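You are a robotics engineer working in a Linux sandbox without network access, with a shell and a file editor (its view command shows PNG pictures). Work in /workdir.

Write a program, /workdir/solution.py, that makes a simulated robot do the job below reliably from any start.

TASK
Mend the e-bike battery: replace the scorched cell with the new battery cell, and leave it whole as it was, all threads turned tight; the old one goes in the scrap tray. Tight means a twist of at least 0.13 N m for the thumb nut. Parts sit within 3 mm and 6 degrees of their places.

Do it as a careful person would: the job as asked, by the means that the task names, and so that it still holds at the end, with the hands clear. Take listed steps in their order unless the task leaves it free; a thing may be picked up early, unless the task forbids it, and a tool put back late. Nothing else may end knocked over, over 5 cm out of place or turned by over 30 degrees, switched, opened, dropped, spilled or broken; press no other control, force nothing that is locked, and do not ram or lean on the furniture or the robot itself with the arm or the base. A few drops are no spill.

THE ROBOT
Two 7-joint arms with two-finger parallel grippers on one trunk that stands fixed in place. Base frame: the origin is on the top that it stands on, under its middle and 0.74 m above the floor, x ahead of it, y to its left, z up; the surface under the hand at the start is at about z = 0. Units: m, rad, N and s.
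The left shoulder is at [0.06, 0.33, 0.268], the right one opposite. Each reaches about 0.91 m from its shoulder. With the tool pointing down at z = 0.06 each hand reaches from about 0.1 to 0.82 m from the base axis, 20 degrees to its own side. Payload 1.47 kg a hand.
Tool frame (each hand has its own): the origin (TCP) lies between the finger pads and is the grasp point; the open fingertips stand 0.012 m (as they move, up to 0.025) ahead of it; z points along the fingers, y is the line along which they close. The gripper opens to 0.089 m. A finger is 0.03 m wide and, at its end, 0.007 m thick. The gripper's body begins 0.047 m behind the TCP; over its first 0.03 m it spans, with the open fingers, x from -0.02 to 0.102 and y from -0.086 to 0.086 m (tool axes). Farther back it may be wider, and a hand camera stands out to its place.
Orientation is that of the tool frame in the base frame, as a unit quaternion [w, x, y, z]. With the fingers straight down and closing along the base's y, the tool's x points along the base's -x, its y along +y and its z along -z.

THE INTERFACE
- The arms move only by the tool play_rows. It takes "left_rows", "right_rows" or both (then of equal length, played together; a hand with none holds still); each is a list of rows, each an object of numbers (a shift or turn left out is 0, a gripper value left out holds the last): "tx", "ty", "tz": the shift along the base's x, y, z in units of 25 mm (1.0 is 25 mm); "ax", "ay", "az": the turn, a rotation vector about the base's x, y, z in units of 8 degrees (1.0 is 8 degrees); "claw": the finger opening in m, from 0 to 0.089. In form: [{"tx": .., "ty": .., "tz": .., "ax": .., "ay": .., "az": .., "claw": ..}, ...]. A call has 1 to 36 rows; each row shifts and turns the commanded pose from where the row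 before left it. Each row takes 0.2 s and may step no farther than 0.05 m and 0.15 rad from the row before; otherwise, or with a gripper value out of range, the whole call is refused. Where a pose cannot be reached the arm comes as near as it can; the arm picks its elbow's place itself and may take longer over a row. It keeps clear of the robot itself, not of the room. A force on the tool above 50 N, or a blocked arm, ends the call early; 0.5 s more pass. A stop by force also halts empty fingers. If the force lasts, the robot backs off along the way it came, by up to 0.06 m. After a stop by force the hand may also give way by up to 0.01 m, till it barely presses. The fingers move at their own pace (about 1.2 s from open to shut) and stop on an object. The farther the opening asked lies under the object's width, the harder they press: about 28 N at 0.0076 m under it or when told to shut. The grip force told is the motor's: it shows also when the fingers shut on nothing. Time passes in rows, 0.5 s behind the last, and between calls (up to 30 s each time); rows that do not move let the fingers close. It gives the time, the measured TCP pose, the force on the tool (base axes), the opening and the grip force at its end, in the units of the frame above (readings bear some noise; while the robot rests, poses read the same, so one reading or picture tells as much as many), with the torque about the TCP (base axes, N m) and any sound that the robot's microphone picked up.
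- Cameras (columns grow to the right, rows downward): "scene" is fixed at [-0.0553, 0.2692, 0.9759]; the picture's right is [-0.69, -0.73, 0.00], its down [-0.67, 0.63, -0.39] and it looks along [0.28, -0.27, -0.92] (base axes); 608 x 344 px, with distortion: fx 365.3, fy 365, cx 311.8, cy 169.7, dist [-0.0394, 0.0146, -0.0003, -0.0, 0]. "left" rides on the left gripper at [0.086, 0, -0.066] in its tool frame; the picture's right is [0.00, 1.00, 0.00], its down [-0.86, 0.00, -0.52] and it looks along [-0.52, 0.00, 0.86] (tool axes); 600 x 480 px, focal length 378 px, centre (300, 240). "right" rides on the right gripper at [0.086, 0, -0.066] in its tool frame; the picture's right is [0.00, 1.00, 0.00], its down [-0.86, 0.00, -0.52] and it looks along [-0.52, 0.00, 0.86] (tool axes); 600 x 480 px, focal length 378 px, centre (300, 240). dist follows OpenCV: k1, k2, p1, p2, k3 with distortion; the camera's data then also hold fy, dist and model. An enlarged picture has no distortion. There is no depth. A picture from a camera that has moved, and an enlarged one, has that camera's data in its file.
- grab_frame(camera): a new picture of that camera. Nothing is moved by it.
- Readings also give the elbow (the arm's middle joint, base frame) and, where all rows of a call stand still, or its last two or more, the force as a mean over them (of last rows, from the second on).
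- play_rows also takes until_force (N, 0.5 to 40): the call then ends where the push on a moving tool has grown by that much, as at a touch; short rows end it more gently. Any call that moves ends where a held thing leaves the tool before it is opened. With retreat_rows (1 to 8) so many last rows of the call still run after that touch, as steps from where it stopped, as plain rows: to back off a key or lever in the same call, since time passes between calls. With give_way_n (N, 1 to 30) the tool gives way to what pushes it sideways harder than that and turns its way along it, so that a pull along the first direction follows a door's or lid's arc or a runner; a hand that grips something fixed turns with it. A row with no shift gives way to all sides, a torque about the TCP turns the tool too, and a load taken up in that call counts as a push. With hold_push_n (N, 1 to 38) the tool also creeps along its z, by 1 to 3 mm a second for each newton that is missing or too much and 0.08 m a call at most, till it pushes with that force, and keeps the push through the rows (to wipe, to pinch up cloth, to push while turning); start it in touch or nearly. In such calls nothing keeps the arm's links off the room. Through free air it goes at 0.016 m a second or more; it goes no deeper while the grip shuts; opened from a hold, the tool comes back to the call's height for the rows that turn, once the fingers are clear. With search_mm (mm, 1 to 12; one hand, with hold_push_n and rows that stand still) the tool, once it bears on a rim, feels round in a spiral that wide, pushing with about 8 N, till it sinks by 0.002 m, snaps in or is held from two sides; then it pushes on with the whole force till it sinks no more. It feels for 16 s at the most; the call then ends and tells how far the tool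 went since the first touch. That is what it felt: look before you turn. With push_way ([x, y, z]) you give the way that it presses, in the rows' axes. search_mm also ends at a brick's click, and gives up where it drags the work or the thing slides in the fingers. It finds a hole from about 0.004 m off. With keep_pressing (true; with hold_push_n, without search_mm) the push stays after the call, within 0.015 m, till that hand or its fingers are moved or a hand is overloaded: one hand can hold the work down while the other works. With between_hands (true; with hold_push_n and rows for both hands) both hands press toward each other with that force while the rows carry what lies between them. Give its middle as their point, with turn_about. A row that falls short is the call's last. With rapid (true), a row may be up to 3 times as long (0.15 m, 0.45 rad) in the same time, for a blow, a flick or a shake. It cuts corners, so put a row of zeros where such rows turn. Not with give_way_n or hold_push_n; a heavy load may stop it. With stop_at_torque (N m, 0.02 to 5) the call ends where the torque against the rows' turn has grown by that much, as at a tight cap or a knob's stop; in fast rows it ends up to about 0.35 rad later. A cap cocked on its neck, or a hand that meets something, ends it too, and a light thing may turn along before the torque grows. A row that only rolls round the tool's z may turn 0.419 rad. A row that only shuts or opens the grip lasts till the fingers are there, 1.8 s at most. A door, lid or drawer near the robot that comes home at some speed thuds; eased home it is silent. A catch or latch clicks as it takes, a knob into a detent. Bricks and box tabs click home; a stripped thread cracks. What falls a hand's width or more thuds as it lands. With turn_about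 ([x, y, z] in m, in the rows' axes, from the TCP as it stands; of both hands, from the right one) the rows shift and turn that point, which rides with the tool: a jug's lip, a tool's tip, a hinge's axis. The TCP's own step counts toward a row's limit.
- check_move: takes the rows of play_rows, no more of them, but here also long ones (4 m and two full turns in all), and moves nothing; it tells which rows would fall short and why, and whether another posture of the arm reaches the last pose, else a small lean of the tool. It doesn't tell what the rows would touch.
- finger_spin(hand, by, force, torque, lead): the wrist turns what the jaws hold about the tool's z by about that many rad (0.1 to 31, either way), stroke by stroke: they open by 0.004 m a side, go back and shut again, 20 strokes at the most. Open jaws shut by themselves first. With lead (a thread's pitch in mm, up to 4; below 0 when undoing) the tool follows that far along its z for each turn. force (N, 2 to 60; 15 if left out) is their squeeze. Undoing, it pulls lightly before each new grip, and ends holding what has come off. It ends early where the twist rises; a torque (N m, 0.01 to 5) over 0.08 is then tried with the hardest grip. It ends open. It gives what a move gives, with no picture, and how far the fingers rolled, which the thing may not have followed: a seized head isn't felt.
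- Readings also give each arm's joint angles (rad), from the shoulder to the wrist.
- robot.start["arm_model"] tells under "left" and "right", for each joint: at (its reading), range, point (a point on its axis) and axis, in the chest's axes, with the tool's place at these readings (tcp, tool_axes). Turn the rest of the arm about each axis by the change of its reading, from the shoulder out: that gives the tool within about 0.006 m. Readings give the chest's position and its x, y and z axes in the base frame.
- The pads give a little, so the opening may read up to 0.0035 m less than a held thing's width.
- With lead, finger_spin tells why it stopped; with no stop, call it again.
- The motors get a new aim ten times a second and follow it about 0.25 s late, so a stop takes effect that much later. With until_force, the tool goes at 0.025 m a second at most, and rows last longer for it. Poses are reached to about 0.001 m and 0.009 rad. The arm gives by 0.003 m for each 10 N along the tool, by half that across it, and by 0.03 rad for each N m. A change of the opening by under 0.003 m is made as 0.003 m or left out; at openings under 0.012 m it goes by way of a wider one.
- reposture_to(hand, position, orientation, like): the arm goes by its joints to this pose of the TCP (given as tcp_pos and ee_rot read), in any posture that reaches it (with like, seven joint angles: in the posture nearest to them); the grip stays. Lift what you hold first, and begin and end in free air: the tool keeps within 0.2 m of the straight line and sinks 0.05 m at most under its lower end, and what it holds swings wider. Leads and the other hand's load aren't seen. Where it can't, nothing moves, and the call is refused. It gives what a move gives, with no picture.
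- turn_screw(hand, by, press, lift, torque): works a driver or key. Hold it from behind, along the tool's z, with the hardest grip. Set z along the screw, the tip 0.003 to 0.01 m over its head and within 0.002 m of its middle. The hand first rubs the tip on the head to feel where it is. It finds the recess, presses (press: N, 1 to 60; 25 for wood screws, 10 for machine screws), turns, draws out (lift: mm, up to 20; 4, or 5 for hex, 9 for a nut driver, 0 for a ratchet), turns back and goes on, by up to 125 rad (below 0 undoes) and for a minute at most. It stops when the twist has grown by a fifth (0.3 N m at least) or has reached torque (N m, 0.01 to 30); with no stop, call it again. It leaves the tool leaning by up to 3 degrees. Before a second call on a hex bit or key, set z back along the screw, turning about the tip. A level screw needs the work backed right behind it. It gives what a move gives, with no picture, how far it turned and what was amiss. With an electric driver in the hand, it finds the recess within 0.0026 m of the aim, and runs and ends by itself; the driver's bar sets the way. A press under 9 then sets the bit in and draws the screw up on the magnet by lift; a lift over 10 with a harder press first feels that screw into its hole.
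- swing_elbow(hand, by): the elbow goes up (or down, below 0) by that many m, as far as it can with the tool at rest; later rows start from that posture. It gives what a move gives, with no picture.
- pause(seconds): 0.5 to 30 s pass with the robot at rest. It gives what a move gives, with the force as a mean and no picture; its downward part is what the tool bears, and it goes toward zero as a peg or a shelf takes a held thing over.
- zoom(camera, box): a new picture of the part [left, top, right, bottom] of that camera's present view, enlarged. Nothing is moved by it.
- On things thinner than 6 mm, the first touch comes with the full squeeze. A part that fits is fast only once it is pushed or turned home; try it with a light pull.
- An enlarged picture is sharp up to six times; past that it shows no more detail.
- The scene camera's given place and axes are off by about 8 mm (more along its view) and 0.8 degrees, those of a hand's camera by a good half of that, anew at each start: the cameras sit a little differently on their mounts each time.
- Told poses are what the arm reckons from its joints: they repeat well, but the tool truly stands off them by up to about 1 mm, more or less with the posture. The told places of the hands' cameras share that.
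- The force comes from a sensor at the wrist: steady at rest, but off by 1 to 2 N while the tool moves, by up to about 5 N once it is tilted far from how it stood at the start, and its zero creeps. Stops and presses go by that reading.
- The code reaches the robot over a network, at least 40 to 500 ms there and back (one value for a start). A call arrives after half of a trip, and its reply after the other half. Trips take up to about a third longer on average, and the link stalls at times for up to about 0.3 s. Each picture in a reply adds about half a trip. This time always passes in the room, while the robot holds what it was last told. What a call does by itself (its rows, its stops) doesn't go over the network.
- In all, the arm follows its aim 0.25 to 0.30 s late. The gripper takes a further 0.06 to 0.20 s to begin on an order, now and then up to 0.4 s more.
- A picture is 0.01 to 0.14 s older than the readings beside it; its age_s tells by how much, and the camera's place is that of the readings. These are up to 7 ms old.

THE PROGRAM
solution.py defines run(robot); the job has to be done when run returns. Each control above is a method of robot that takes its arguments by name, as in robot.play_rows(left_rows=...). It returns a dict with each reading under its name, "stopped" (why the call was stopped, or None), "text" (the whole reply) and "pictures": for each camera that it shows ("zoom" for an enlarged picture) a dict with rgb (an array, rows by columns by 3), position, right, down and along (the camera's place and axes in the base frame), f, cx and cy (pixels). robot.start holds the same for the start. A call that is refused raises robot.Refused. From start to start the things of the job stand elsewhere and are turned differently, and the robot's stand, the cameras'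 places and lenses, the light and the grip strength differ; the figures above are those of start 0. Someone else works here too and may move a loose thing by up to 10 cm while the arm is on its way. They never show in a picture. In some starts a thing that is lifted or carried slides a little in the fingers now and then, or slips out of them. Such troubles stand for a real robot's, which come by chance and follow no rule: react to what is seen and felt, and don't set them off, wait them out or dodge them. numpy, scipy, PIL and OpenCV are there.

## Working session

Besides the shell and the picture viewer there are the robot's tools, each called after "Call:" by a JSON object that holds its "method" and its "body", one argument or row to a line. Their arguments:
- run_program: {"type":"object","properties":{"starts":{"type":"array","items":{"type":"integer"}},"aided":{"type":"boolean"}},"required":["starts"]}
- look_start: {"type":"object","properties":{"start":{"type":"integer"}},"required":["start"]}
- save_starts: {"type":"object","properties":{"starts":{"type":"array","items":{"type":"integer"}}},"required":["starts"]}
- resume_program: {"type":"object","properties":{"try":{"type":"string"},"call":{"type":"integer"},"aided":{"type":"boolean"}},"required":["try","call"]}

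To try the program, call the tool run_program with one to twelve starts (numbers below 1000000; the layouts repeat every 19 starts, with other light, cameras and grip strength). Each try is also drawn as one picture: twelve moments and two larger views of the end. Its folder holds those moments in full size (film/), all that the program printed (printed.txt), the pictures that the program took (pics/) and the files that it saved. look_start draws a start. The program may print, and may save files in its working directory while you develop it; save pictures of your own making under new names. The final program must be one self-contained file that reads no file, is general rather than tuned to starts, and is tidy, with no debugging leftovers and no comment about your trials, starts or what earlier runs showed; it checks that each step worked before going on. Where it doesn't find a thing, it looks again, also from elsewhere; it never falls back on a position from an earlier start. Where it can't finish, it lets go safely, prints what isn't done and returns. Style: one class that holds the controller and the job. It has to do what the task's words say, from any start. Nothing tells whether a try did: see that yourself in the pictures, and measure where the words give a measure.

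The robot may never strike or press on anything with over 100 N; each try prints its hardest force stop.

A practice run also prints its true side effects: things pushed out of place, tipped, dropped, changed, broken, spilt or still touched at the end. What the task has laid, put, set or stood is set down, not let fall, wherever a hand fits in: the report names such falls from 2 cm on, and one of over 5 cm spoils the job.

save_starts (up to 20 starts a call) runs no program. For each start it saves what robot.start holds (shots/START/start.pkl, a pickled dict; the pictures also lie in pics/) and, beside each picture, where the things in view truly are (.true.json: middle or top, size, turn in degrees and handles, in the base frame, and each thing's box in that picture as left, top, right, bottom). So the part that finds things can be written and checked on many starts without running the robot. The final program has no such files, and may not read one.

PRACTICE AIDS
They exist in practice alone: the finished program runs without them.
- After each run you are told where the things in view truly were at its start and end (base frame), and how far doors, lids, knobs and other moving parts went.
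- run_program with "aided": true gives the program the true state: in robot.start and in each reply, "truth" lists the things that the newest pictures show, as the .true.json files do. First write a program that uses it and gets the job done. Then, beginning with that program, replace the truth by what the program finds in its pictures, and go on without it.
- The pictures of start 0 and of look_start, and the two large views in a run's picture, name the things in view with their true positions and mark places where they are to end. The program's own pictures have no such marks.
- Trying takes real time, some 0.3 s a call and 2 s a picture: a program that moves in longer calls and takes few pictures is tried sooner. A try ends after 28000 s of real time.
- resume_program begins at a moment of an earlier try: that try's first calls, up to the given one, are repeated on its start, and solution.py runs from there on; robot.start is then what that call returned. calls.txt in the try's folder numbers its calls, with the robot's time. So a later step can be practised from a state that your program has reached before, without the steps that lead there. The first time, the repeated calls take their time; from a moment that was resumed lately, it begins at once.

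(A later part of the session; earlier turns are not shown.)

```bash
cd /workdir && sed -n 1,40p src/d_plan.py; cat mock.py; cat build.sh sm.sh lg.sh; ./build.sh && timeout 500 python mock.py q
```

```text
    # ---- Finding things ----

    def on_battery(self, place, margin=0.0):
        along, across = (place[:2] - self.battery[:2]) @ axes(self.battery)[:2, :2]
        return abs(along) < 0.16 + margin and abs(across) < 0.028 + margin

    def rests(self, name, near):
        """The ways in which a thing may lie around a place, each with a test of where that can be."""
        length, _, height = THINGS[name]['size']

        def on_table(place):
            taken = [other for key, other in self.places.items() if key != name and THINGS[key] is THINGS[name]]
            return not (self.battery is not None and self.on_battery(place)
                        or any(apart(place, other) < 0.012 for other in taken))

        if name in SEATS and (self.battery is None or self.on_battery(near, 0.05)):
            yield pose((*near[:2], SEATS[name][1]), near[3]), lambda place: self.battery is None or self.on_battery(place)
        yield pose((*near[:2], height / 2), near[3]), on_table
        if 'cell' in name:
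            yield pose((*near[:2], length / 2), near[3], -90), on_table

    def spot(self, name, views, near, radius, least=0.55):
        """The pose of a thing within a radius of a place, if the views show it there."""
        long = THINGS[name]['size'][0] > 0.2
        for rest, possible in self.rests(name, near):
            starts = filter(possible, self.candidates(name, views, rest, radius))
            fits = [self.fit(name, views, start, with_ends=long) for start in starts]
            if long and len(views) < 3:
                fits = [self.fit(name, views, self.slide(name, views, at), with_ends=True) for at, _ in fits[:3]]
            place, share = max(fits, key=lambda fit: fit[1], default=(None, 0))
            if share >= least:
                return place
        return None

    def lookout(self, x, y, tilt):
        return pose((x, y, SAFE_HEIGHT), bearing([x, y] - self.posts[self.hand]) - 180, tilt)

    def find(self, name):
        """Update a thing's place: from where the hand is, else from the lookouts of both hands."""
        near = self.places.get(name, pose((0.3, 0.05, 0)))
"""planner-only stand-in: perfect sight and touch, recorded maps"""
import sys; sys.path.insert(0,'/workdir')
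from rep import *
import copy
def state(run):
    f='/workdir/tmp/state_%s.pkl'%os.path.basename(path(run))
    if not os.path.exists(f):
        m=Dev(Replay(run),'/workdir/tmp/log.txt'); m.survey()
        pickle.dump({k:getattr(m,k) for k in('heights','places','battery','posts','aim','aim_axes','hand')},open(f,'wb'))
    return pickle.load(open(f,'rb'))
class Mock(BatteryMender):
    def __init__(s,st,verbose=False):
        class R: start={'arm_model':{h:{'point':[st['posts'][h]]} for h in LENS_PLACE}}
        super().__init__(R); s.__dict__.update(copy.deepcopy(st)); s.w=.089; s.reading={'text':'snap'}; s.v=verbose; s.trail=[]; s.events=[]
    def sensed(s,what): return np.array({'grip_width':s.w,'joint angles':np.zeros(7),'tcp_pos':s.aim[:3],'force':np.zeros(3)}[what])
    def move(s,*path,**k):
        for g in path:
            if isinstance(g,np.ndarray): s.aim,s.aim_axes=g.copy(),tool_axes(g); s.trail.append((g,s.held and s.held['name']))
            elif g is not None: s.w=g or 0.02
        return not k.get('stop_at_torque')
    def follow(s,view=None): pass
    def look(s): return None
    def reachable(s,path): return all(abs(t[3]-s.radial_yaw(t))<172 for t in path) and all(np.hypot(*(backed(t,WRIST)[:2]-s.posts[s.hand]))>.215 and min(np.hypot(*(backed(t,d)[:2]-p)) for d in(.1,.2,.27) for p in([0,0],*s.posts.values()))>.115 for t in path)
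    def reposture(s,heading,reach,height,joints): s.aim=pose((*(s.posts[s.hand]+[reach,0]),height),-180); s.aim_axes=tool_axes(s.aim)
    def work_with(s,hand):
        if hand!=s.hand: s.stand_ready(); s.hand=hand; s.reposture(0,.32,.38,0)
    def find(s,name):
        p=s.places[name]
        if p[4]>45: s.places[name]=pose(p,p[3]+180,-90)
    def fit(s,name,views,at,**k): return at,1
    def measure_bar(s,view): pass
    def squeeze(s,name):
        s.w=THINGS[name]['size'][1]
    def touch_down(s,goal,force=3): s.move(goal); return 0
    def comes_off(s): return True
    def press_home(s): pass
    def inspect_row(s):
        s.work_with('right')
        views=[s.on_axis(0,0.19)+pose(side*out*axes(s.battery)[:,1],-90*side) for out in(.05,.01) for side in(1,-1)]
        s.must(s.approach([v] for v in views),'no view'); e=np.eye(10)[4]
        return lambda c,a,b: {'green':1-e,'brown':e,'red':e}[c]
    def hold(s,name,opening):
        super().hold(name,opening); s.events.append(('take',name,s.hand[0],s.aim.round(3).tolist()))
        if s.v: print(*s.events[-1])
    def let_go(s):
        s.events.append(('put',s.held['name'],s.aim.round(3).tolist()))
        if s.v: print('   ',*s.events[-1])
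        super().let_go()
    def attempt(s,step,tries=1):
        try: step()
        except RuntimeError as e: return e
RUNS={}
for d in sorted(glob.glob('/workdir/runs/02[3-9]_start*')+glob.glob('/workdir/runs/0[3-9]?_start*')):
    if os.path.exists(d+'/rec.pkl') or os.path.exists('/workdir/tmp/state_%s.pkl'%os.path.basename(d)): RUNS.setdefault(int(d.split('start')[1])%19,d)
if __name__=='__main__':
    for k in (map(int,sys.argv[2:]) if sys.argv[2:] else sorted(RUNS)):
        m=Mock(state(RUNS[k]),sys.argv[1]=='v'); t=time.time(); m.survey=lambda:None; print('layout',k,end=' ')
        m.run(); print('   ',[e[2:] for e in m.events if e[:2]==('take','new cell')],'%.0fs'%(time.time()-t))
#!/bin/bash
cd /workdir/src
cat a_head.py b_motion.py c_vision.py d_plan.py e_handle.py f_job.py > ../final.py
if [ "$1" = final ]; then cp ../final.py ../solution.py; else cat ../final.py z_dev.py $2 > ../solution.py; fi
cat ../final.py z_dev.py > ../devsol.py
cd ..; python -c "import ast;ast.parse(open('solution.py').read())"; wc -l final.py
#!/bin/bash
# sm.sh NNN: troubles per try
for d in $(ls -d /workdir/runs/$1* | sort -V); do echo == $(basename $d); grep "^ *[0-9]* *[0-9.]* < .*RAISED\|END\|thud\|left the tool\|Error\|crack\|force on the tool rose\|blocked" $d/log.txt | sed 's/  */ /g; s/ play .*!!/ !!/' | cut -c1-150 | head -${2:-12}; done
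#!/bin/bash
# lg.sh run from to [width]: log without plain moves
f=$(ls -d /workdir/runs/$1 | head -1)/log.txt
awk -v n=${2:-34} -v m=${3:-99999} '($1>=n && $1<=m) || !($1 ~ /^[0-9]+$/)' $f | grep -v ' play .*J \[[-0-9.,]*\] $' | grep -v '> approach\|> work_with\|  repo \|TRUTH battery cell\|< fit \|comes_off = False\|> let_go\|> find\|< put = True\|< pick = True\|< seat =' | sed 's/  */ /g; s/\[ /[/g; s/ \]/]/g; s/ (right hand)//; s/the force on the tool changed by as much.*/touch/; s/the torque grew by.*/torque/' | cut -c1-${4:-200}
1209 final.py
layout 0 The battery is mended.
    [('r', [0.006, 0.229, 0.07, -234.359, -15.0])] 4s
layout 1 The battery is mended.
    [('r', [0.414, 0.31, 0.07, -223.739, -15.0])] 1s
layout 2 The battery is mended.
    [('r', [0.121, -0.036, 0.07, -56.652, 0.0])] 4s
layout 3 The battery is mended.
    [('r', [0.137, 0.145, 0.07, -54.182, 0.0])] 3s
layout 4 The battery is mended.
    [('r', [0.398, 0.371, 0.07, 34.106, -15.0])] 3s
layout 5 The battery is mended.
    [('r', [0.366, 0.054, 0.07, -83.502, 0.0])] 1s
layout 6 The battery is mended.
    [('l', [0.08, 0.439, 0.068, 22.176, 30.0])] 4s
layout 7 The battery is mended.
    [('r', [0.065, 0.16, 0.07, -45.55, 0.0])] 2s
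layout 8 The battery is mended.
    [('r', [0.439, 0.304, 0.07, -1.068, -15.0])] 6s
layout 9 The battery is mended.
    [('r', [0.152, 0.306, 0.07, -157.957, -15.0])] 4s
layout 10 The battery is mended.
    [('r', [0.211, 0.027, 0.07, -67.877, 0.0])] 3s
layout 11 The battery is mended.
    [('r', [0.042, 0.239, 0.068, -237.861, -30.0]), ('r', [0.4, -0.39, 0.07, -55.008, 0.0])] 4s
layout 12 The battery is mended.
    [('r', [0.027, 0.239, 0.07, -251.557, -15.0])] 3s
layout 13 The battery is mended.
    [('l', [0.06, 0.441, 0.068, 32.721, 30.0])] 3s
```

Call:
{"method": "run_program", "body": {
  "starts": [0,1,2,6,7,11,13,14,15,16,17,18],
  "aided": true
}}

```text
start 0: the program ran to its end; ended at 732 s after 334 calls; force stops 0; side effects: none; picture: runs/025_start0/film.png
truly, at the start (base frame, m): battery cell middle [0.003, 0.233, 0.035], turned -59.0 degrees; battery cover middle [0.225, 0.08, 0.06], turned -90.0 degrees; pack scrap top [0.175, -0.213, 0.004], turned -69.0 degrees; battery leaflet middle [0.472, 0.137, 0.133], turned -101.0 degrees; cell block middle [0.225, 0.41, 0.011], turned -90.0 degrees; scrap tray middle [0.175, -0.213, 0.013], turned -69.0 degrees
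truly, at the end (base frame, m): battery cell middle [0.225, 0.092, 0.043], turned -94.0 degrees; battery cover middle [0.225, 0.08, 0.06], turned -90.0 degrees; scorched cell middle [0.176, -0.212, 0.039], turned -135.0 degrees; pack scrap top [0.175, -0.213, 0.004], turned -69.0 degrees; scrap tray middle [0.175, -0.213, 0.013], turned -69.0 degrees
The battery is mended.

start 1: the program ran to its end; ended at 770 s after 363 calls; force stops 0; side effects: none; picture: runs/025_start1/film.png
truly, at the start (base frame, m): battery cell middle [0.413, 0.312, 0.035], turned 170.0 degrees; battery cover middle [0.275, 0.03, 0.06], turned -90.0 degrees; pack scrap top [0.148, -0.179, 0.004], turned -97.0 degrees; battery leaflet middle [0.585, 0.021, 0.133], turned -100.0 degrees; scrap tray middle [0.148, -0.179, 0.013], turned -97.0 degrees
truly, at the end (base frame, m): battery cell middle [0.275, 0.042, 0.043], turned 124.0 degrees; battery cover middle [0.275, 0.03, 0.06], turned -90.0 degrees; scorched cell middle [0.15, -0.176, 0.039], turned -120.0 degrees; pack scrap top [0.148, -0.179, 0.004], turned -97.0 degrees
The battery is mended.

start 2: the program ran to its end; ended at 827 s after 349 calls; force stops 0; side effects: none; picture: runs/025_start2/film.png
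truly, at the start (base frame, m): battery cell middle [0.12, -0.036, 0.035], turned -123.0 degrees; battery cover middle [0.275, 0.03, 0.06], turned -90.0 degrees; pack scrap top [0.164, -0.206, 0.004], turned -72.0 degrees; battery leaflet middle [0.512, -0.03, 0.133], turned -79.0 degrees; cell block middle [0.275, 0.36, 0.011], turned -90.0 degrees; scrap tray middle [0.164, -0.206, 0.013], turned -72.0 degrees
truly, at the end (base frame, m): battery cover middle [0.275, 0.03, 0.06], turned -90.0 degrees; scorched cell middle [0.165, -0.205, 0.039], turned -130.0 degrees; pack scrap top [0.164, -0.206, 0.004], turned -72.0 degrees; battery leaflet middle [0.512, -0.03, 0.133], turned -79.0 degrees; scrap tray middle [0.164, -0.206, 0.013], turned -72.0 degrees
The battery is mended.

start 6: the program ran to its end; ended at 780 s after 364 calls; force stops 0; side effects: none; picture: runs/025_start6/film.png
truly, at the start (base frame, m): battery cell middle [0.073, 0.436, 0.035], turned -61.0 degrees; battery cover middle [0.225, 0.18, 0.06], turned -90.0 degrees; pack scrap top [0.165, -0.137, 0.004], turned -108.0 degrees; battery leaflet middle [0.509, 0.139, 0.133], turned -107.0 degrees; cell block middle [0.225, 0.51, 0.011], turned -90.0 degrees; scrap tray middle [0.165, -0.137, 0.013], turned -108.0 degrees
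truly, at the end (base frame, m): battery cell middle [0.225, 0.288, 0.043], turned -90.0 degrees; battery cell middle [0.225, 0.264, 0.043], turned -90.0 degrees; battery cell middle [0.225, 0.24, 0.043], turned -90.0 degrees; battery cell middle [0.225, 0.216, 0.043], turned -90.0 degrees; battery cell middle [0.225, 0.192, 0.043], turned -170.0 degrees; battery cell middle [0.225, 0.144, 0.043], turned -90.0 degrees; battery cell middle [0.225, 0.12, 0.043], turned -90.0 degrees; battery cell middle [0.225, 0.096, 0.043], turned -90.0 degrees; contact rail middle [0.225, 0.18, 0.083], turned -90.0 degrees; thumb nut middle [0.225, 0.043, 0.094], turned 25.0 degrees; battery cover middle [0.225, 0.18, 0.06], turned -90.0 degrees; scorched cell middle [0.166, -0.139, 0.039], turned -119.0 degrees; pack scrap top [0.165, -0.137, 0.004], turned -108.0 degrees
The battery is mended.

start 7: the program ran to its end; ended at 548 s after 301 calls; force stops 0; side effects: none; picture: runs/025_start7/film.png
truly, at the start (base frame, m): battery cell middle [0.066, 0.16, 0.035], turned 60.0 degrees; battery cover middle [0.175, 0.13, 0.06], turned -90.0 degrees; pack scrap top [0.142, -0.151, 0.004], turned -112.0 degrees; battery leaflet middle [0.405, 0.244, 0.133], turned -73.0 degrees; cell block middle [0.175, 0.46, 0.011], turned -90.0 degrees
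truly, at the end (base frame, m): 
Stopped because the right arm fell short. Not done: put the second nut back on; put the first nut back on; put the cover back on

start 11: the program ran to its end; ended at 280 s after 179 calls; force stops 0; side effects: none; picture: runs/025_start11/film.png
truly, at the start (base frame, m): battery cell middle [0.032, 0.243, 0.035], turned 152.0 degrees; battery cover middle [0.175, 0.13, 0.06], turned -90.0 degrees; pack scrap top [0.105, -0.154, 0.004], turned -126.0 degrees; battery leaflet middle [0.441, 0.09, 0.133], turned -84.0 degrees; cell block middle [0.175, 0.46, 0.011], turned -90.0 degrees
truly, at the end (base frame, m): battery cell middle [0.032, 0.243, 0.035], turned 152.0 degrees; contact rail middle [0.175, 0.13, 0.083], turned -90.0 degrees; thumb nut middle [0.175, 0.267, 0.094], turned -90.0 degrees; thumb nut middle [0.52, -0.389, 0.007], turned -73.0 degrees; battery cover middle [0.369, -0.26, 0.046], turned -165.0 degrees; pack scrap top [0.105, -0.154, 0.004], turned -126.0 degrees
Stopped because there is no way to the second nut. Not done: take the second nut off; take the bar off; find the scorched cell; put the scorched cell in the scrap tray; fit the new cell; put the bar back on; put the second nut back on; put the first nut back on; put the cover back on

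start 13: the program ran to its end; ended at 770 s after 360 calls; force stops 0; side effects: none; picture: runs/025_start13/film.png
truly, at the start (base frame, m): battery cover middle [0.225, 0.18, 0.06], turned -90.0 degrees; pack scrap top [0.209, -0.077, 0.004], turned -110.0 degrees; battery leaflet middle [0.484, 0.25, 0.133], turned -82.0 degrees; scrap tray middle [0.209, -0.077, 0.013], turned -110.0 degrees; cell block middle [0.225, 0.51, 0.011], turned -90.0 degrees
truly, at the end (base frame, m): battery cell middle [0.225, 0.288, 0.043], turned -90.0 degrees; battery cell middle [0.225, 0.264, 0.043], turned -90.0 degrees; battery cell middle [0.225, 0.24, 0.043], turned -90.0 degrees; battery cell middle [0.225, 0.216, 0.043], turned -90.0 degrees; battery cell middle [0.225, 0.192, 0.043], turned 122.0 degrees; battery cell middle [0.225, 0.144, 0.043], turned -90.0 degrees; battery cell middle [0.225, 0.12, 0.043], turned -90.0 degrees; battery cell middle [0.225, 0.096, 0.043], turned -90.0 degrees; contact rail middle [0.224, 0.18, 0.083], turned -90.0 degrees; thumb nut middle [0.225, 0.043, 0.094], turned 0.0 degrees; battery cover middle [0.225, 0.18, 0.06], turned -90.0 degrees; scorched cell middle [0.208, -0.079, 0.039], turned -121.0 degrees; pack scrap top [0.209, -0.077, 0.004], turned -110.0 degrees
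The battery is mended.

start 14: the program ran to its end; ended at 698 s after 341 calls; force stops 0; side effects: none; picture: runs/025_start14/film.png
truly, at the start (base frame, m): battery cell middle [0.154, 0.226, 0.035], turned -45.0 degrees; battery cover middle [0.275, 0.03, 0.06], turned -90.0 degrees; pack scrap top [0.376, 0.003, 0.004], turned 89.0 degrees; battery leaflet middle [0.581, -0.081, 0.133], turned -100.0 degrees; scrap tray middle [0.376, 0.003, 0.013], turned 89.0 degrees; cell block middle [0.275, 0.36, 0.011], turned -90.0 degrees
truly, at the end (base frame, m): 
Stopped because the bar does not stay in sight. Not done: put the bar back on; put the second nut back on; put the first nut back on; put the cover back on

start 15: the program ran to its end; ended at 710 s after 338 calls; force stops 0; side effects: none; picture: runs/025_start15/film.png
truly, at the start (base frame, m): battery cell middle [0.33, 0.149, 0.035], turned 93.0 degrees; battery cover middle [0.225, 0.08, 0.06], turned -90.0 degrees; pack scrap top [0.199, -0.169, 0.004], turned -90.0 degrees; battery leaflet middle [0.495, 0.021, 0.133], turned -78.0 degrees; cell block middle [0.225, 0.41, 0.011], turned -90.0 degrees
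truly, at the end (base frame, m): battery cell middle [0.225, 0.092, 0.043], turned 123.0 degrees; battery cover middle [0.225, 0.08, 0.06], turned -90.0 degrees; scorched cell middle [0.201, -0.168, 0.039], turned -136.0 degrees; pack scrap top [0.199, -0.169, 0.004], turned -90.0 degrees; scrap tray middle [0.199, -0.169, 0.013], turned -90.0 degrees
The battery is mended.

start 16: the program ran to its end; ended at 738 s after 345 calls; force stops 0; side effects: pack cover is still touched; picture: runs/025_start16/film.png
truly, at the start (base frame, m): battery cell middle [0.178, 0.048, 0.035], turned 148.0 degrees; battery cover middle [0.275, 0.03, 0.06], turned -90.0 degrees; pack scrap top [0.157, -0.16, 0.004], turned -65.0 degrees; battery leaflet middle [0.52, 0.039, 0.133], turned -75.0 degrees; scrap tray middle [0.157, -0.16, 0.013], turned -65.0 degrees; cell block middle [0.275, 0.36, 0.011], turned -90.0 degrees
truly, at the end (base frame, m): 
Stopped because the right arm fell short. Not done: put the cover back on

start 17: the program ran to its end; ended at 493 s after 249 calls; force stops 0; side effects: none; picture: runs/025_start17/film.png
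truly, at the start (base frame, m): battery cell middle [0.188, 0.028, 0.035], turned 70.0 degrees; battery cover middle [0.275, 0.03, 0.06], turned -90.0 degrees; pack scrap top [0.159, -0.239, 0.004], turned -96.0 degrees; battery leaflet middle [0.583, -0.027, 0.133], turned -100.0 degrees; scrap tray middle [0.159, -0.239, 0.013], turned -96.0 degrees
truly, at the end (base frame, m): 
Stopped because there is no way to the second nut. Not done: put the second nut back on; put the first nut back on; put the cover back on

start 18: the program ran to its end; ended at 549 s after 270 calls; force stops 0; side effects: none; picture: runs/025_start18/film.png
truly, at the start (base frame, m): battery cell middle [0.232, 0.197, 0.035], turned 17.0 degrees; battery cover middle [0.175, 0.03, 0.06], turned -90.0 degrees; pack scrap top [0.299, -0.229, 0.004], turned -51.0 degrees; scrap tray middle [0.299, -0.229, 0.013], turned -51.0 degrees; battery leaflet middle [0.505, 0.107, 0.133], turned -93.0 degrees
truly, at the end (base frame, m): battery cell middle [0.175, 0.138, 0.043], turned -90.0 degrees; battery cell middle [0.175, 0.114, 0.043], turned -90.0 degrees; battery cell middle [0.175, 0.09, 0.043], turned -90.0 degrees; battery cell middle [0.175, 0.066, 0.043], turned -90.0 degrees; battery cell middle [0.175, 0.042, 0.043], turned 21.0 degrees; battery cell middle [0.175, 0.018, 0.043], turned -90.0 degrees; battery cell middle [0.175, -0.006, 0.043], turned -90.0 degrees; battery cell middle [0.175, -0.03, 0.043], turned -90.0 degrees; battery cell middle [0.175, -0.054, 0.043], turned -90.0 degrees; battery cell middle [0.175, -0.078, 0.043], turned -90.0 degrees; contact rail middle [0.233, 0.077, 0.012], turned -80.0 degrees; thumb nut middle [0.239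, 0.132, 0.007], turned 71.0 degrees; thumb nut middle [0.27, -0.089, 0.007], turned -19.0 degrees; battery cover middle [0.501, -0.338, 0.046], turned -105.0 degrees; scorched cell middle [0.297, -0.229, 0.039], turned -162.0 degrees; pack scrap top [0.299, -0.229, 0.004], turned -51.0 degrees
Stopped because the right arm fell short. Not done: fit the new cell; put the bar back on; put the second nut back on; put the first nut back on; put the cover back on
```

```bash
cd /workdir && ./sm.sh 025 14
```

```text
== 025_start0
 334 731.7 END real 1007 s lens [ 0.0012 0.0012 -0.0014 -0.0005 0.0006 0.0005]
== 025_start1
 332 708.0 < put_on RAISED the cover does not go into its seat
 363 770.3 END real 1084 s lens [-0.0036 -0.0033 0.0009 0.001 -0.0026 -0.0047]
== 025_start2
 349 826.6 END real 1109 s lens [ 0.001 -0.003 0.0004 0.0009 0.0008 0.0016]
== 025_start6
 364 780.0 END real 1133 s lens [ 0.003 -0.0045 -0.0091 -0.0001 0.0005 -0.0027]
== 025_start7
 273 516.3 < put_on RAISED the right arm fell short
 279 523.2 < put_on RAISED the right arm fell short
 285 530.0 < put_on RAISED the right arm fell short
 291 537.0 < put_on RAISED the right arm fell short
 297 543.9 < put_on RAISED the right arm fell short
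 301 548.4 END real 858 s lens [-0.002 -0.0007 0.0033 0.0007 -0.0016 -0.0037]
== 025_start11
 109 231.9 < take_off RAISED there is no way to the second nut
 126 241.8 < take_off RAISED there is no way to the second nut
 143 251.5 < take_off RAISED there is no way to the second nut
 160 261.4 < take_off RAISED there is no way to the second nut
 177 271.3 < take_off RAISED there is no way to the second nut
 179 279.8 END real 710 s lens [-0.0056 -0.0007 0.0055 0.001 -0.0024 -0. ]
== 025_start13
 360 769.5 END real 1072 s lens [0.0071 0.0023 0.0082 0.0005 0.0035 0.0026]
== 025_start14
 210 464.5 < put_on RAISED the fingers missed the bar
 240 514.5 < put_on RAISED the bar does not stay in sight
 273 573.9 < put_on RAISED the bar does not stay in sight
 306 633.7 < put_on RAISED the bar does not stay in sight
 339 693.9 < put_on RAISED the bar does not stay in sight
 341 698.0 END real 899 s lens [-0.0008 -0.0014 -0.0066 -0.0006 0.0001 0.0019]
== 025_start15
 338 710.3 END real 1041 s lens [-0.0029 0.0009 0.0066 0.0007 -0.0011 0.0008]
== 025_start16
 330 720.1 < put_on RAISED the right arm fell short
 333 726.6 < recover RAISED the right arm fell short
 336 729.5 < recover RAISED the right arm fell short
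 339 732.4 < recover RAISED the right arm fell short
 342 735.3 < recover RAISED the right arm fell short
 345 738.2 < recover RAISED the right arm fell short
 345 738.2 END real 1110 s lens [-0.0008 0.0012 -0.0007 -0.0004 -0.0005 -0.0011]
== 025_start17
 231 468.9 !! stopped in row 10 (right hand): the held thing left the tool; the commanded pose is now the measured one
 231 468.9 < put_on RAISED the second nut slipped out of the fingers
 238 480.3 < put_on RAISED there is no way to the second nut
 241 483.8 < put_on RAISED there is no way to the second nut
 244 487.2 < put_on RAISED there is no way to the second nut
 247 490.5 < put_on RAISED there is no way to the second nut
 249 492.7 END real 683 s lens [-0.0023 0.003 -0.002 -0.0011 -0.001 -0.0004]
== 025_start18
 48 80.0 !! stopped in row 5 (right hand): the held thing left the tool; the commanded pose is now the measured one
 48 80.0 < take_off RAISED the cover slipped out of the fingers
 143 343.3 !! stopped in row 11 (right hand): the held thing left the tool; the commanded pose is now the measured one
 143 343.3 < take_off RAISED the second nut slipped out of the fingers
 162 365.3 !! stopped in row 8 (right hand): the held thing left the tool; the commanded pose is now the measured one
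 162 365.3 < take_off RAISED the bar slipped out of the fingers
 238 512.1 < fit_new_cell RAISED the right arm fell short
 245 520.1 < fit_new_cell RAISED the right arm fell short
 252 528.3 < fit_new_cell RAISED the right arm fell short
 259 536.1 < fit_new_cell RAISED the right arm fell short
 266 544.3 < fit_new_cell RAISED the right arm fell short
 270 548.8 END real 749 s lens [-0.0023 0.0026 -0.0058 -0.0015 -0.0003 0.0032]
```

View /workdir/runs/025_start0/film.png

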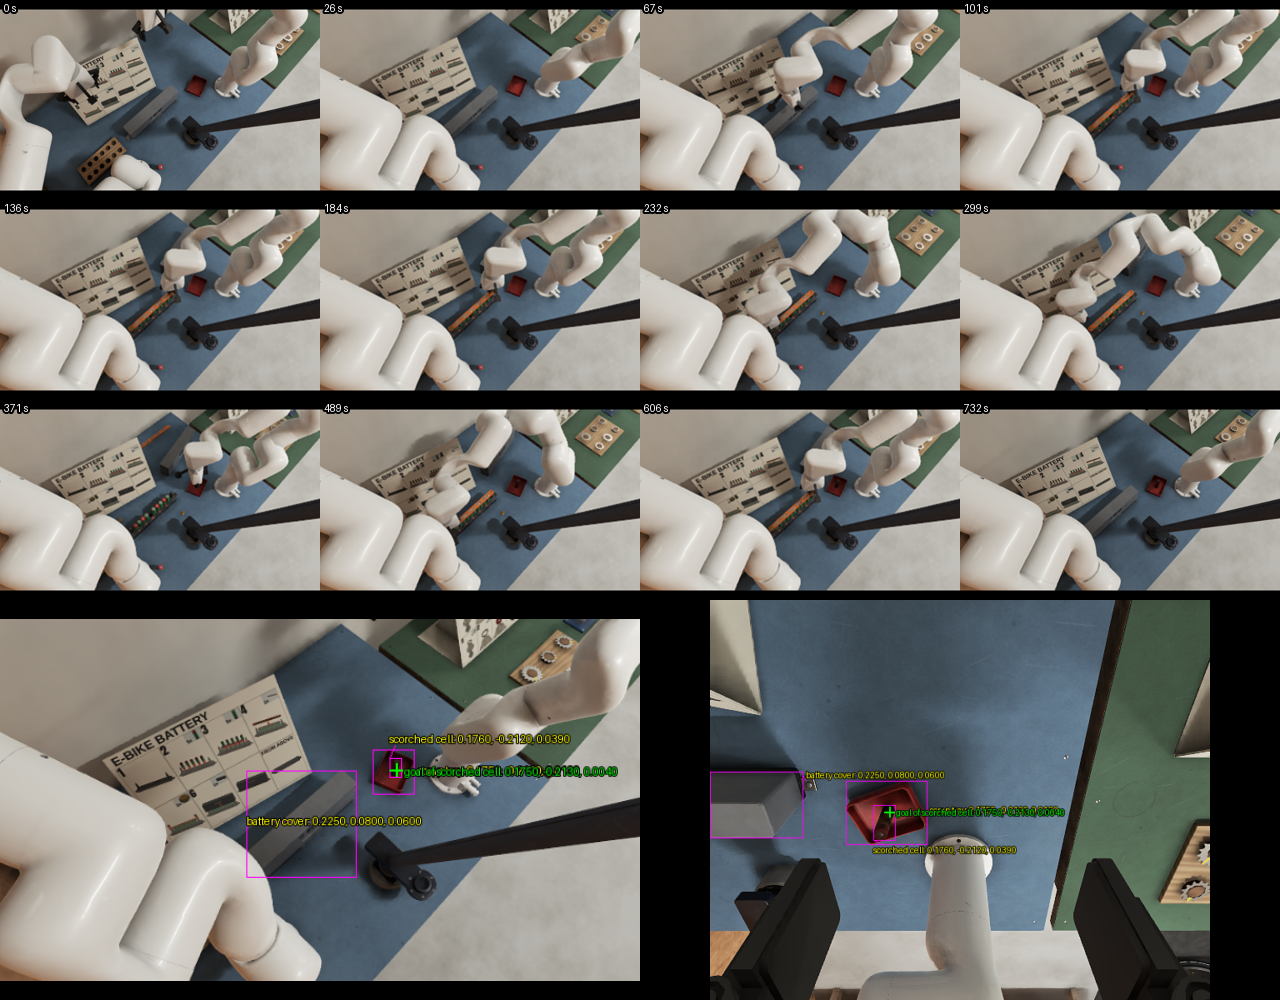

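```bash
cd /workdir && ./lg.sh 025_start7 255 285 330; echo; ./lg.sh 025_start11 88 112 330
```

```text
 261 479.6 > seat [[[0.1756 0.1303 0.1414 -90.0328 -0.1232], [0.1756 0.1303 0.1053 -90.0328 -0.1232]]] 0.003
 263 486.5 < approach = [[0.1756 0.1303 0.1414 -90.0328 -0.1232], [0.1756 0.1303 0.1053 -90.0328 -0.1232]] 
 264 486.5 > measure_bar <view 264>
 266 489.9 play 14 {'until_force': 3.0} aim [0.1756 0.1297 0.0881 -90.0328 0.383] at [0.1757, 0.13, 0.1231] w 0.0241 g 27.8 F [-0.5, 0.2, -0.6] J [0.8,0.2,0.6,2.2,-0.1,0.8,-0.2] !! stopped in row 7: touch
 266 489.9 < touch_down [0.1756 0.1297 0.1061 -90.0328 0.383] = 0.017 
 267 508.3 play 3 {'hold_push_n': 8, 'search_mm': 5, 'push_way': [0, 0, -1]} aim [0.1757 0.13 0.1231 -90. 0.] at [0.1742, 0.129, 0.1054] w 0.0241 g 27.9 F [1.8, -2.0, 7.3] J [0.8,0.2,0.6,2.2,-0.2,0.7,-0.1] !! the right tool went since the first touch: [-0.001, -0.001, -0.0009]
 268 509.4 paus 0 {'seconds': 0.5} aim [0.1757 0.13 0.1231 -90. 0.] at [0.1742, 0.1291, 0.1054] w 0.0241 g 27.4 F [1.8, -1.9, 7.2] J [0.8,0.2,0.6,2.2,-0.2,0.7,-0.1] 
 271 513.9 paus 0 {'seconds': 0.5} aim [0.1742 0.1269 0.2154 -90.6547 1.1383] at [0.1714, 0.126, 0.211] w 0.0454 g 0.1 F [-0.2, 0.7, -0.6] J [0.7,0.0,0.6,2.1,0.0,1.0,-0.2] 
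 271 513.9 > put_on second nut
 271 513.9 > pick second nut
 273 516.3 paus 0 {'seconds': 0.5} aim [0.1742 0.1269 0.2154 -90.6547 1.1383] at [0.1714, 0.126, 0.2109] w 0.04 g 0.1 F [-0.2, 0.6, -0.6] J [0.7,0.0,0.6,2.1,0.0,1.0,-0.2] 
 273 516.3 < pick RAISED the right arm fell short
 273 516.3 < put_on RAISED the right arm fell short
 273 516.3 > recover
 275 518.8 paus 0 {'seconds': 0.5} aim [0.1742 0.1269 0.2154 -90.6547 1.1383] at [0.1714, 0.126, 0.2109] w 0.05 g 0.0 F [-0.2, 0.5, -0.4] J [0.7,0.0,0.6,2.1,0.0,1.0,-0.2] 
 277 520.9 paus 0 {'seconds': 0.5} aim [0.1742 0.1269 0.2154 -90.6547 1.1383] at [0.1714, 0.126, 0.2109] w 0.05 g 0.0 F [-0.1, 0.6, -0.5] J [0.7,0.0,0.6,2.1,0.0,1.0,-0.2] 
 277 520.9 > put_on second nut
 277 520.9 > pick second nut
 279 523.2 paus 0 {'seconds': 0.5} aim [0.1742 0.1269 0.2154 -90.6547 1.1383] at [0.1714, 0.126, 0.2109] w 0.04 g 0.1 F [-0.1, 0.6, -0.5] J [0.7,0.0,0.6,2.1,0.0,1.0,-0.2] 
 279 523.2 < pick RAISED the right arm fell short
 279 523.2 < put_on RAISED the right arm fell short
 279 523.2 > recover
 281 525.6 paus 0 {'seconds': 0.5} aim [0.1742 0.1269 0.2154 -90.6547 1.1383] at [0.1714, 0.126, 0.2109] w 0.05 g 0.0 F [-0.2, 0.6, -0.5] J [0.7,0.0,0.6,2.1,0.0,1.0,-0.2] 
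 283 527.7 paus 0 {'seconds': 0.5} aim [0.1742 0.1269 0.2154 -90.6547 1.1383] at [0.1714, 0.126, 0.2109] w 0.05 g 0.1 F [-0.2, 0.6, -0.4] J [0.7,0.0,0.6,2.1,0.0,1.0,-0.2] 
 283 527.7 > put_on second nut
 283 527.7 > pick second nut
 285 530.0 paus 0 {'seconds': 0.5} aim [0.1742 0.1269 0.2154 -90.6547 1.1383] at [0.1714, 0.126, 0.2109] w 0.04 g 0.1 F [-0.2, 0.6, -0.5] J [0.7,0.0,0.6,2.1,0.0,1.0,-0.2] 
 285 530.0 < pick RAISED the right arm fell short
 285 530.0 < put_on RAISED the right arm fell short
 285 530.0 > recover

 88 217.3 > put_aside
 88 217.3 > put ~
 90 224.8 < approach = [[0.52 -0.39 0.0475 -179.9246 0.], [0.52 -0.39 0.0275 -179.9246 0.], [0.52 -0.39 0.1075 -179.9246 0.], [0.52 -0.39 0.0275 -179.9246 0.]] 
 91 227.1 play 10 {'until_force': 3.0} aim [0.52 -0.39 0.0095 -179.9246 0.] at [0.5197, -0.3887, 0.0282] w 0.0196 g 28.1 F [-0.7, -0.1, 0.5] J [0.1,0.3,-0.2,2.3,0.1,0.5,-0.2] !! stopped in row 7: touch
 91 227.1 < touch_down [0.52 -0.39 0.0275 -179.9246 0.] = 0.0007 
 94 230.2 TRUTH thumb nut [0.52, -0.389, 0.007] -73.0 0
 94 230.2 < spot first nut [<view 94>] [0.5197 -0.3887 0.0067 -179.6562 0.] 0.14 = [0.5213 -0.3894 0.006 -180. 0.] 
 94 230.2 > take_off second nut
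 94 230.2 > unscrew second nut
 96 231.9 check: right hand would fall short: row 17, 18, 19, 20, 21, 22 (row 17: the arm would meet the robot's body; short by 0.0 m and 0.175 rad; another posture of the arm reaches the last pose)
 97 231.9 check: right hand would fall short: row 26, 27, 28, 29, 30, 31, 32, 33, 34 (row 26: the arm would meet the robot's body; short by 0.0 m and 0.244 rad; another posture of the arm reaches the last pose)
 98 231.9 check: right hand would fall short: row 17, 18, 19, 20, 21, 22 (row 17: the arm would meet the robot's body; short by 0.0 m and 0.436 rad; another posture of the arm reaches the last pose)
 99 231.9 check: right hand would fall short: row 24, 25, 26, 27, 28, 29, 30, 31, 32, 33 (row 24: the arm would meet the robot's body; short by 0.0 m and 0.175 rad; another posture of the arm reaches the last pose)
 100 231.9 check: right hand would fall short: row 29, 30, 31, 32, 33, 34 (row 29: the arm would meet the robot's body; short by 0.0 m and 0.244 rad; no clear posture reaches the last pose from here; it does with the tool turned by [0.262, -0.052, 
 101 231.9 check: right hand would fall short: row 29, 30, 31, 32, 33, 34, 35 (row 29: the arm would meet the robot's body; short by 0.0 m and 0.157 rad; no clear posture reaches the last pose from here; it does with the tool turned by [-0.087, 0.2
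 102 231.9 check: right hand would fall short: row 24, 25, 26, 27, 28, 29, 30, 31, 32, 33 (row 24: the arm would meet the other arm; short by 0.004 m and 0.035 rad; no clear posture reaches the last pose from here; it does with the tool turned by [
 103 231.9 check: right hand would fall short: row 24, 25, 26, 27, 28, 29, 30, 31, 32, 33 (row 24: the arm would meet the other arm; short by 0.005 m and 0.052 rad; no clear posture reaches the last pose from here; it does with the tool turned by [
 104 231.9 check: right hand would fall short: row 29, 30, 31, 32, 33 (row 29: the arm would meet the robot's body; short by 0.0 m and 0.175 rad; another posture of the arm reaches the last pose)
 105 231.9 check: right hand would fall short: row 26, 27, 28, 29, 30 (row 26: the arm would meet the robot's body; short by 0.0 m and 0.175 rad; another posture of the arm reaches the last pose)
 106 231.9 check: right hand would fall short: row 29, 30, 31, 32, 33, 34 (row 29: the arm would meet the robot's body; short by 0.0 m and 0.122 rad; no clear posture reaches the last pose from here; it does with the tool turned by [0.262, 0.017, 0
 107 231.9 check: right hand would fall short: row 24, 25, 26, 27, 28, 29, 30, 31, 32 (row 24: the arm would meet the other arm; short by 0.004 m and 0.035 rad; no clear posture reaches the last pose from here; it does with the tool turned by [0.26
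 108 231.9 check: right hand would fall short: row 24, 25, 26, 27, 28, 29, 30, 31, 32 (row 24: the arm would meet the other arm; short by 0.005 m and 0.052 rad; no clear posture reaches the last pose from here; it does with the tool turned by [-0.0
 109 231.9 check: right hand would fall short: row 25, 31 (row 25: the arm would meet the robot's body; short by 0.005 m and 0.0 rad; no clear posture reaches the last pose from here; it does with the tool turned by [-0.14, 0.209, 0.0] rad about th
 109 231.9 < unscrew RAISED there is no way to the second nut
 109 231.9 < take_off RAISED there is no way to the second nut
 109 231.9 > recover
 111 240.3 > take_off second nut
 111 240.3 > unscrew second nut
```

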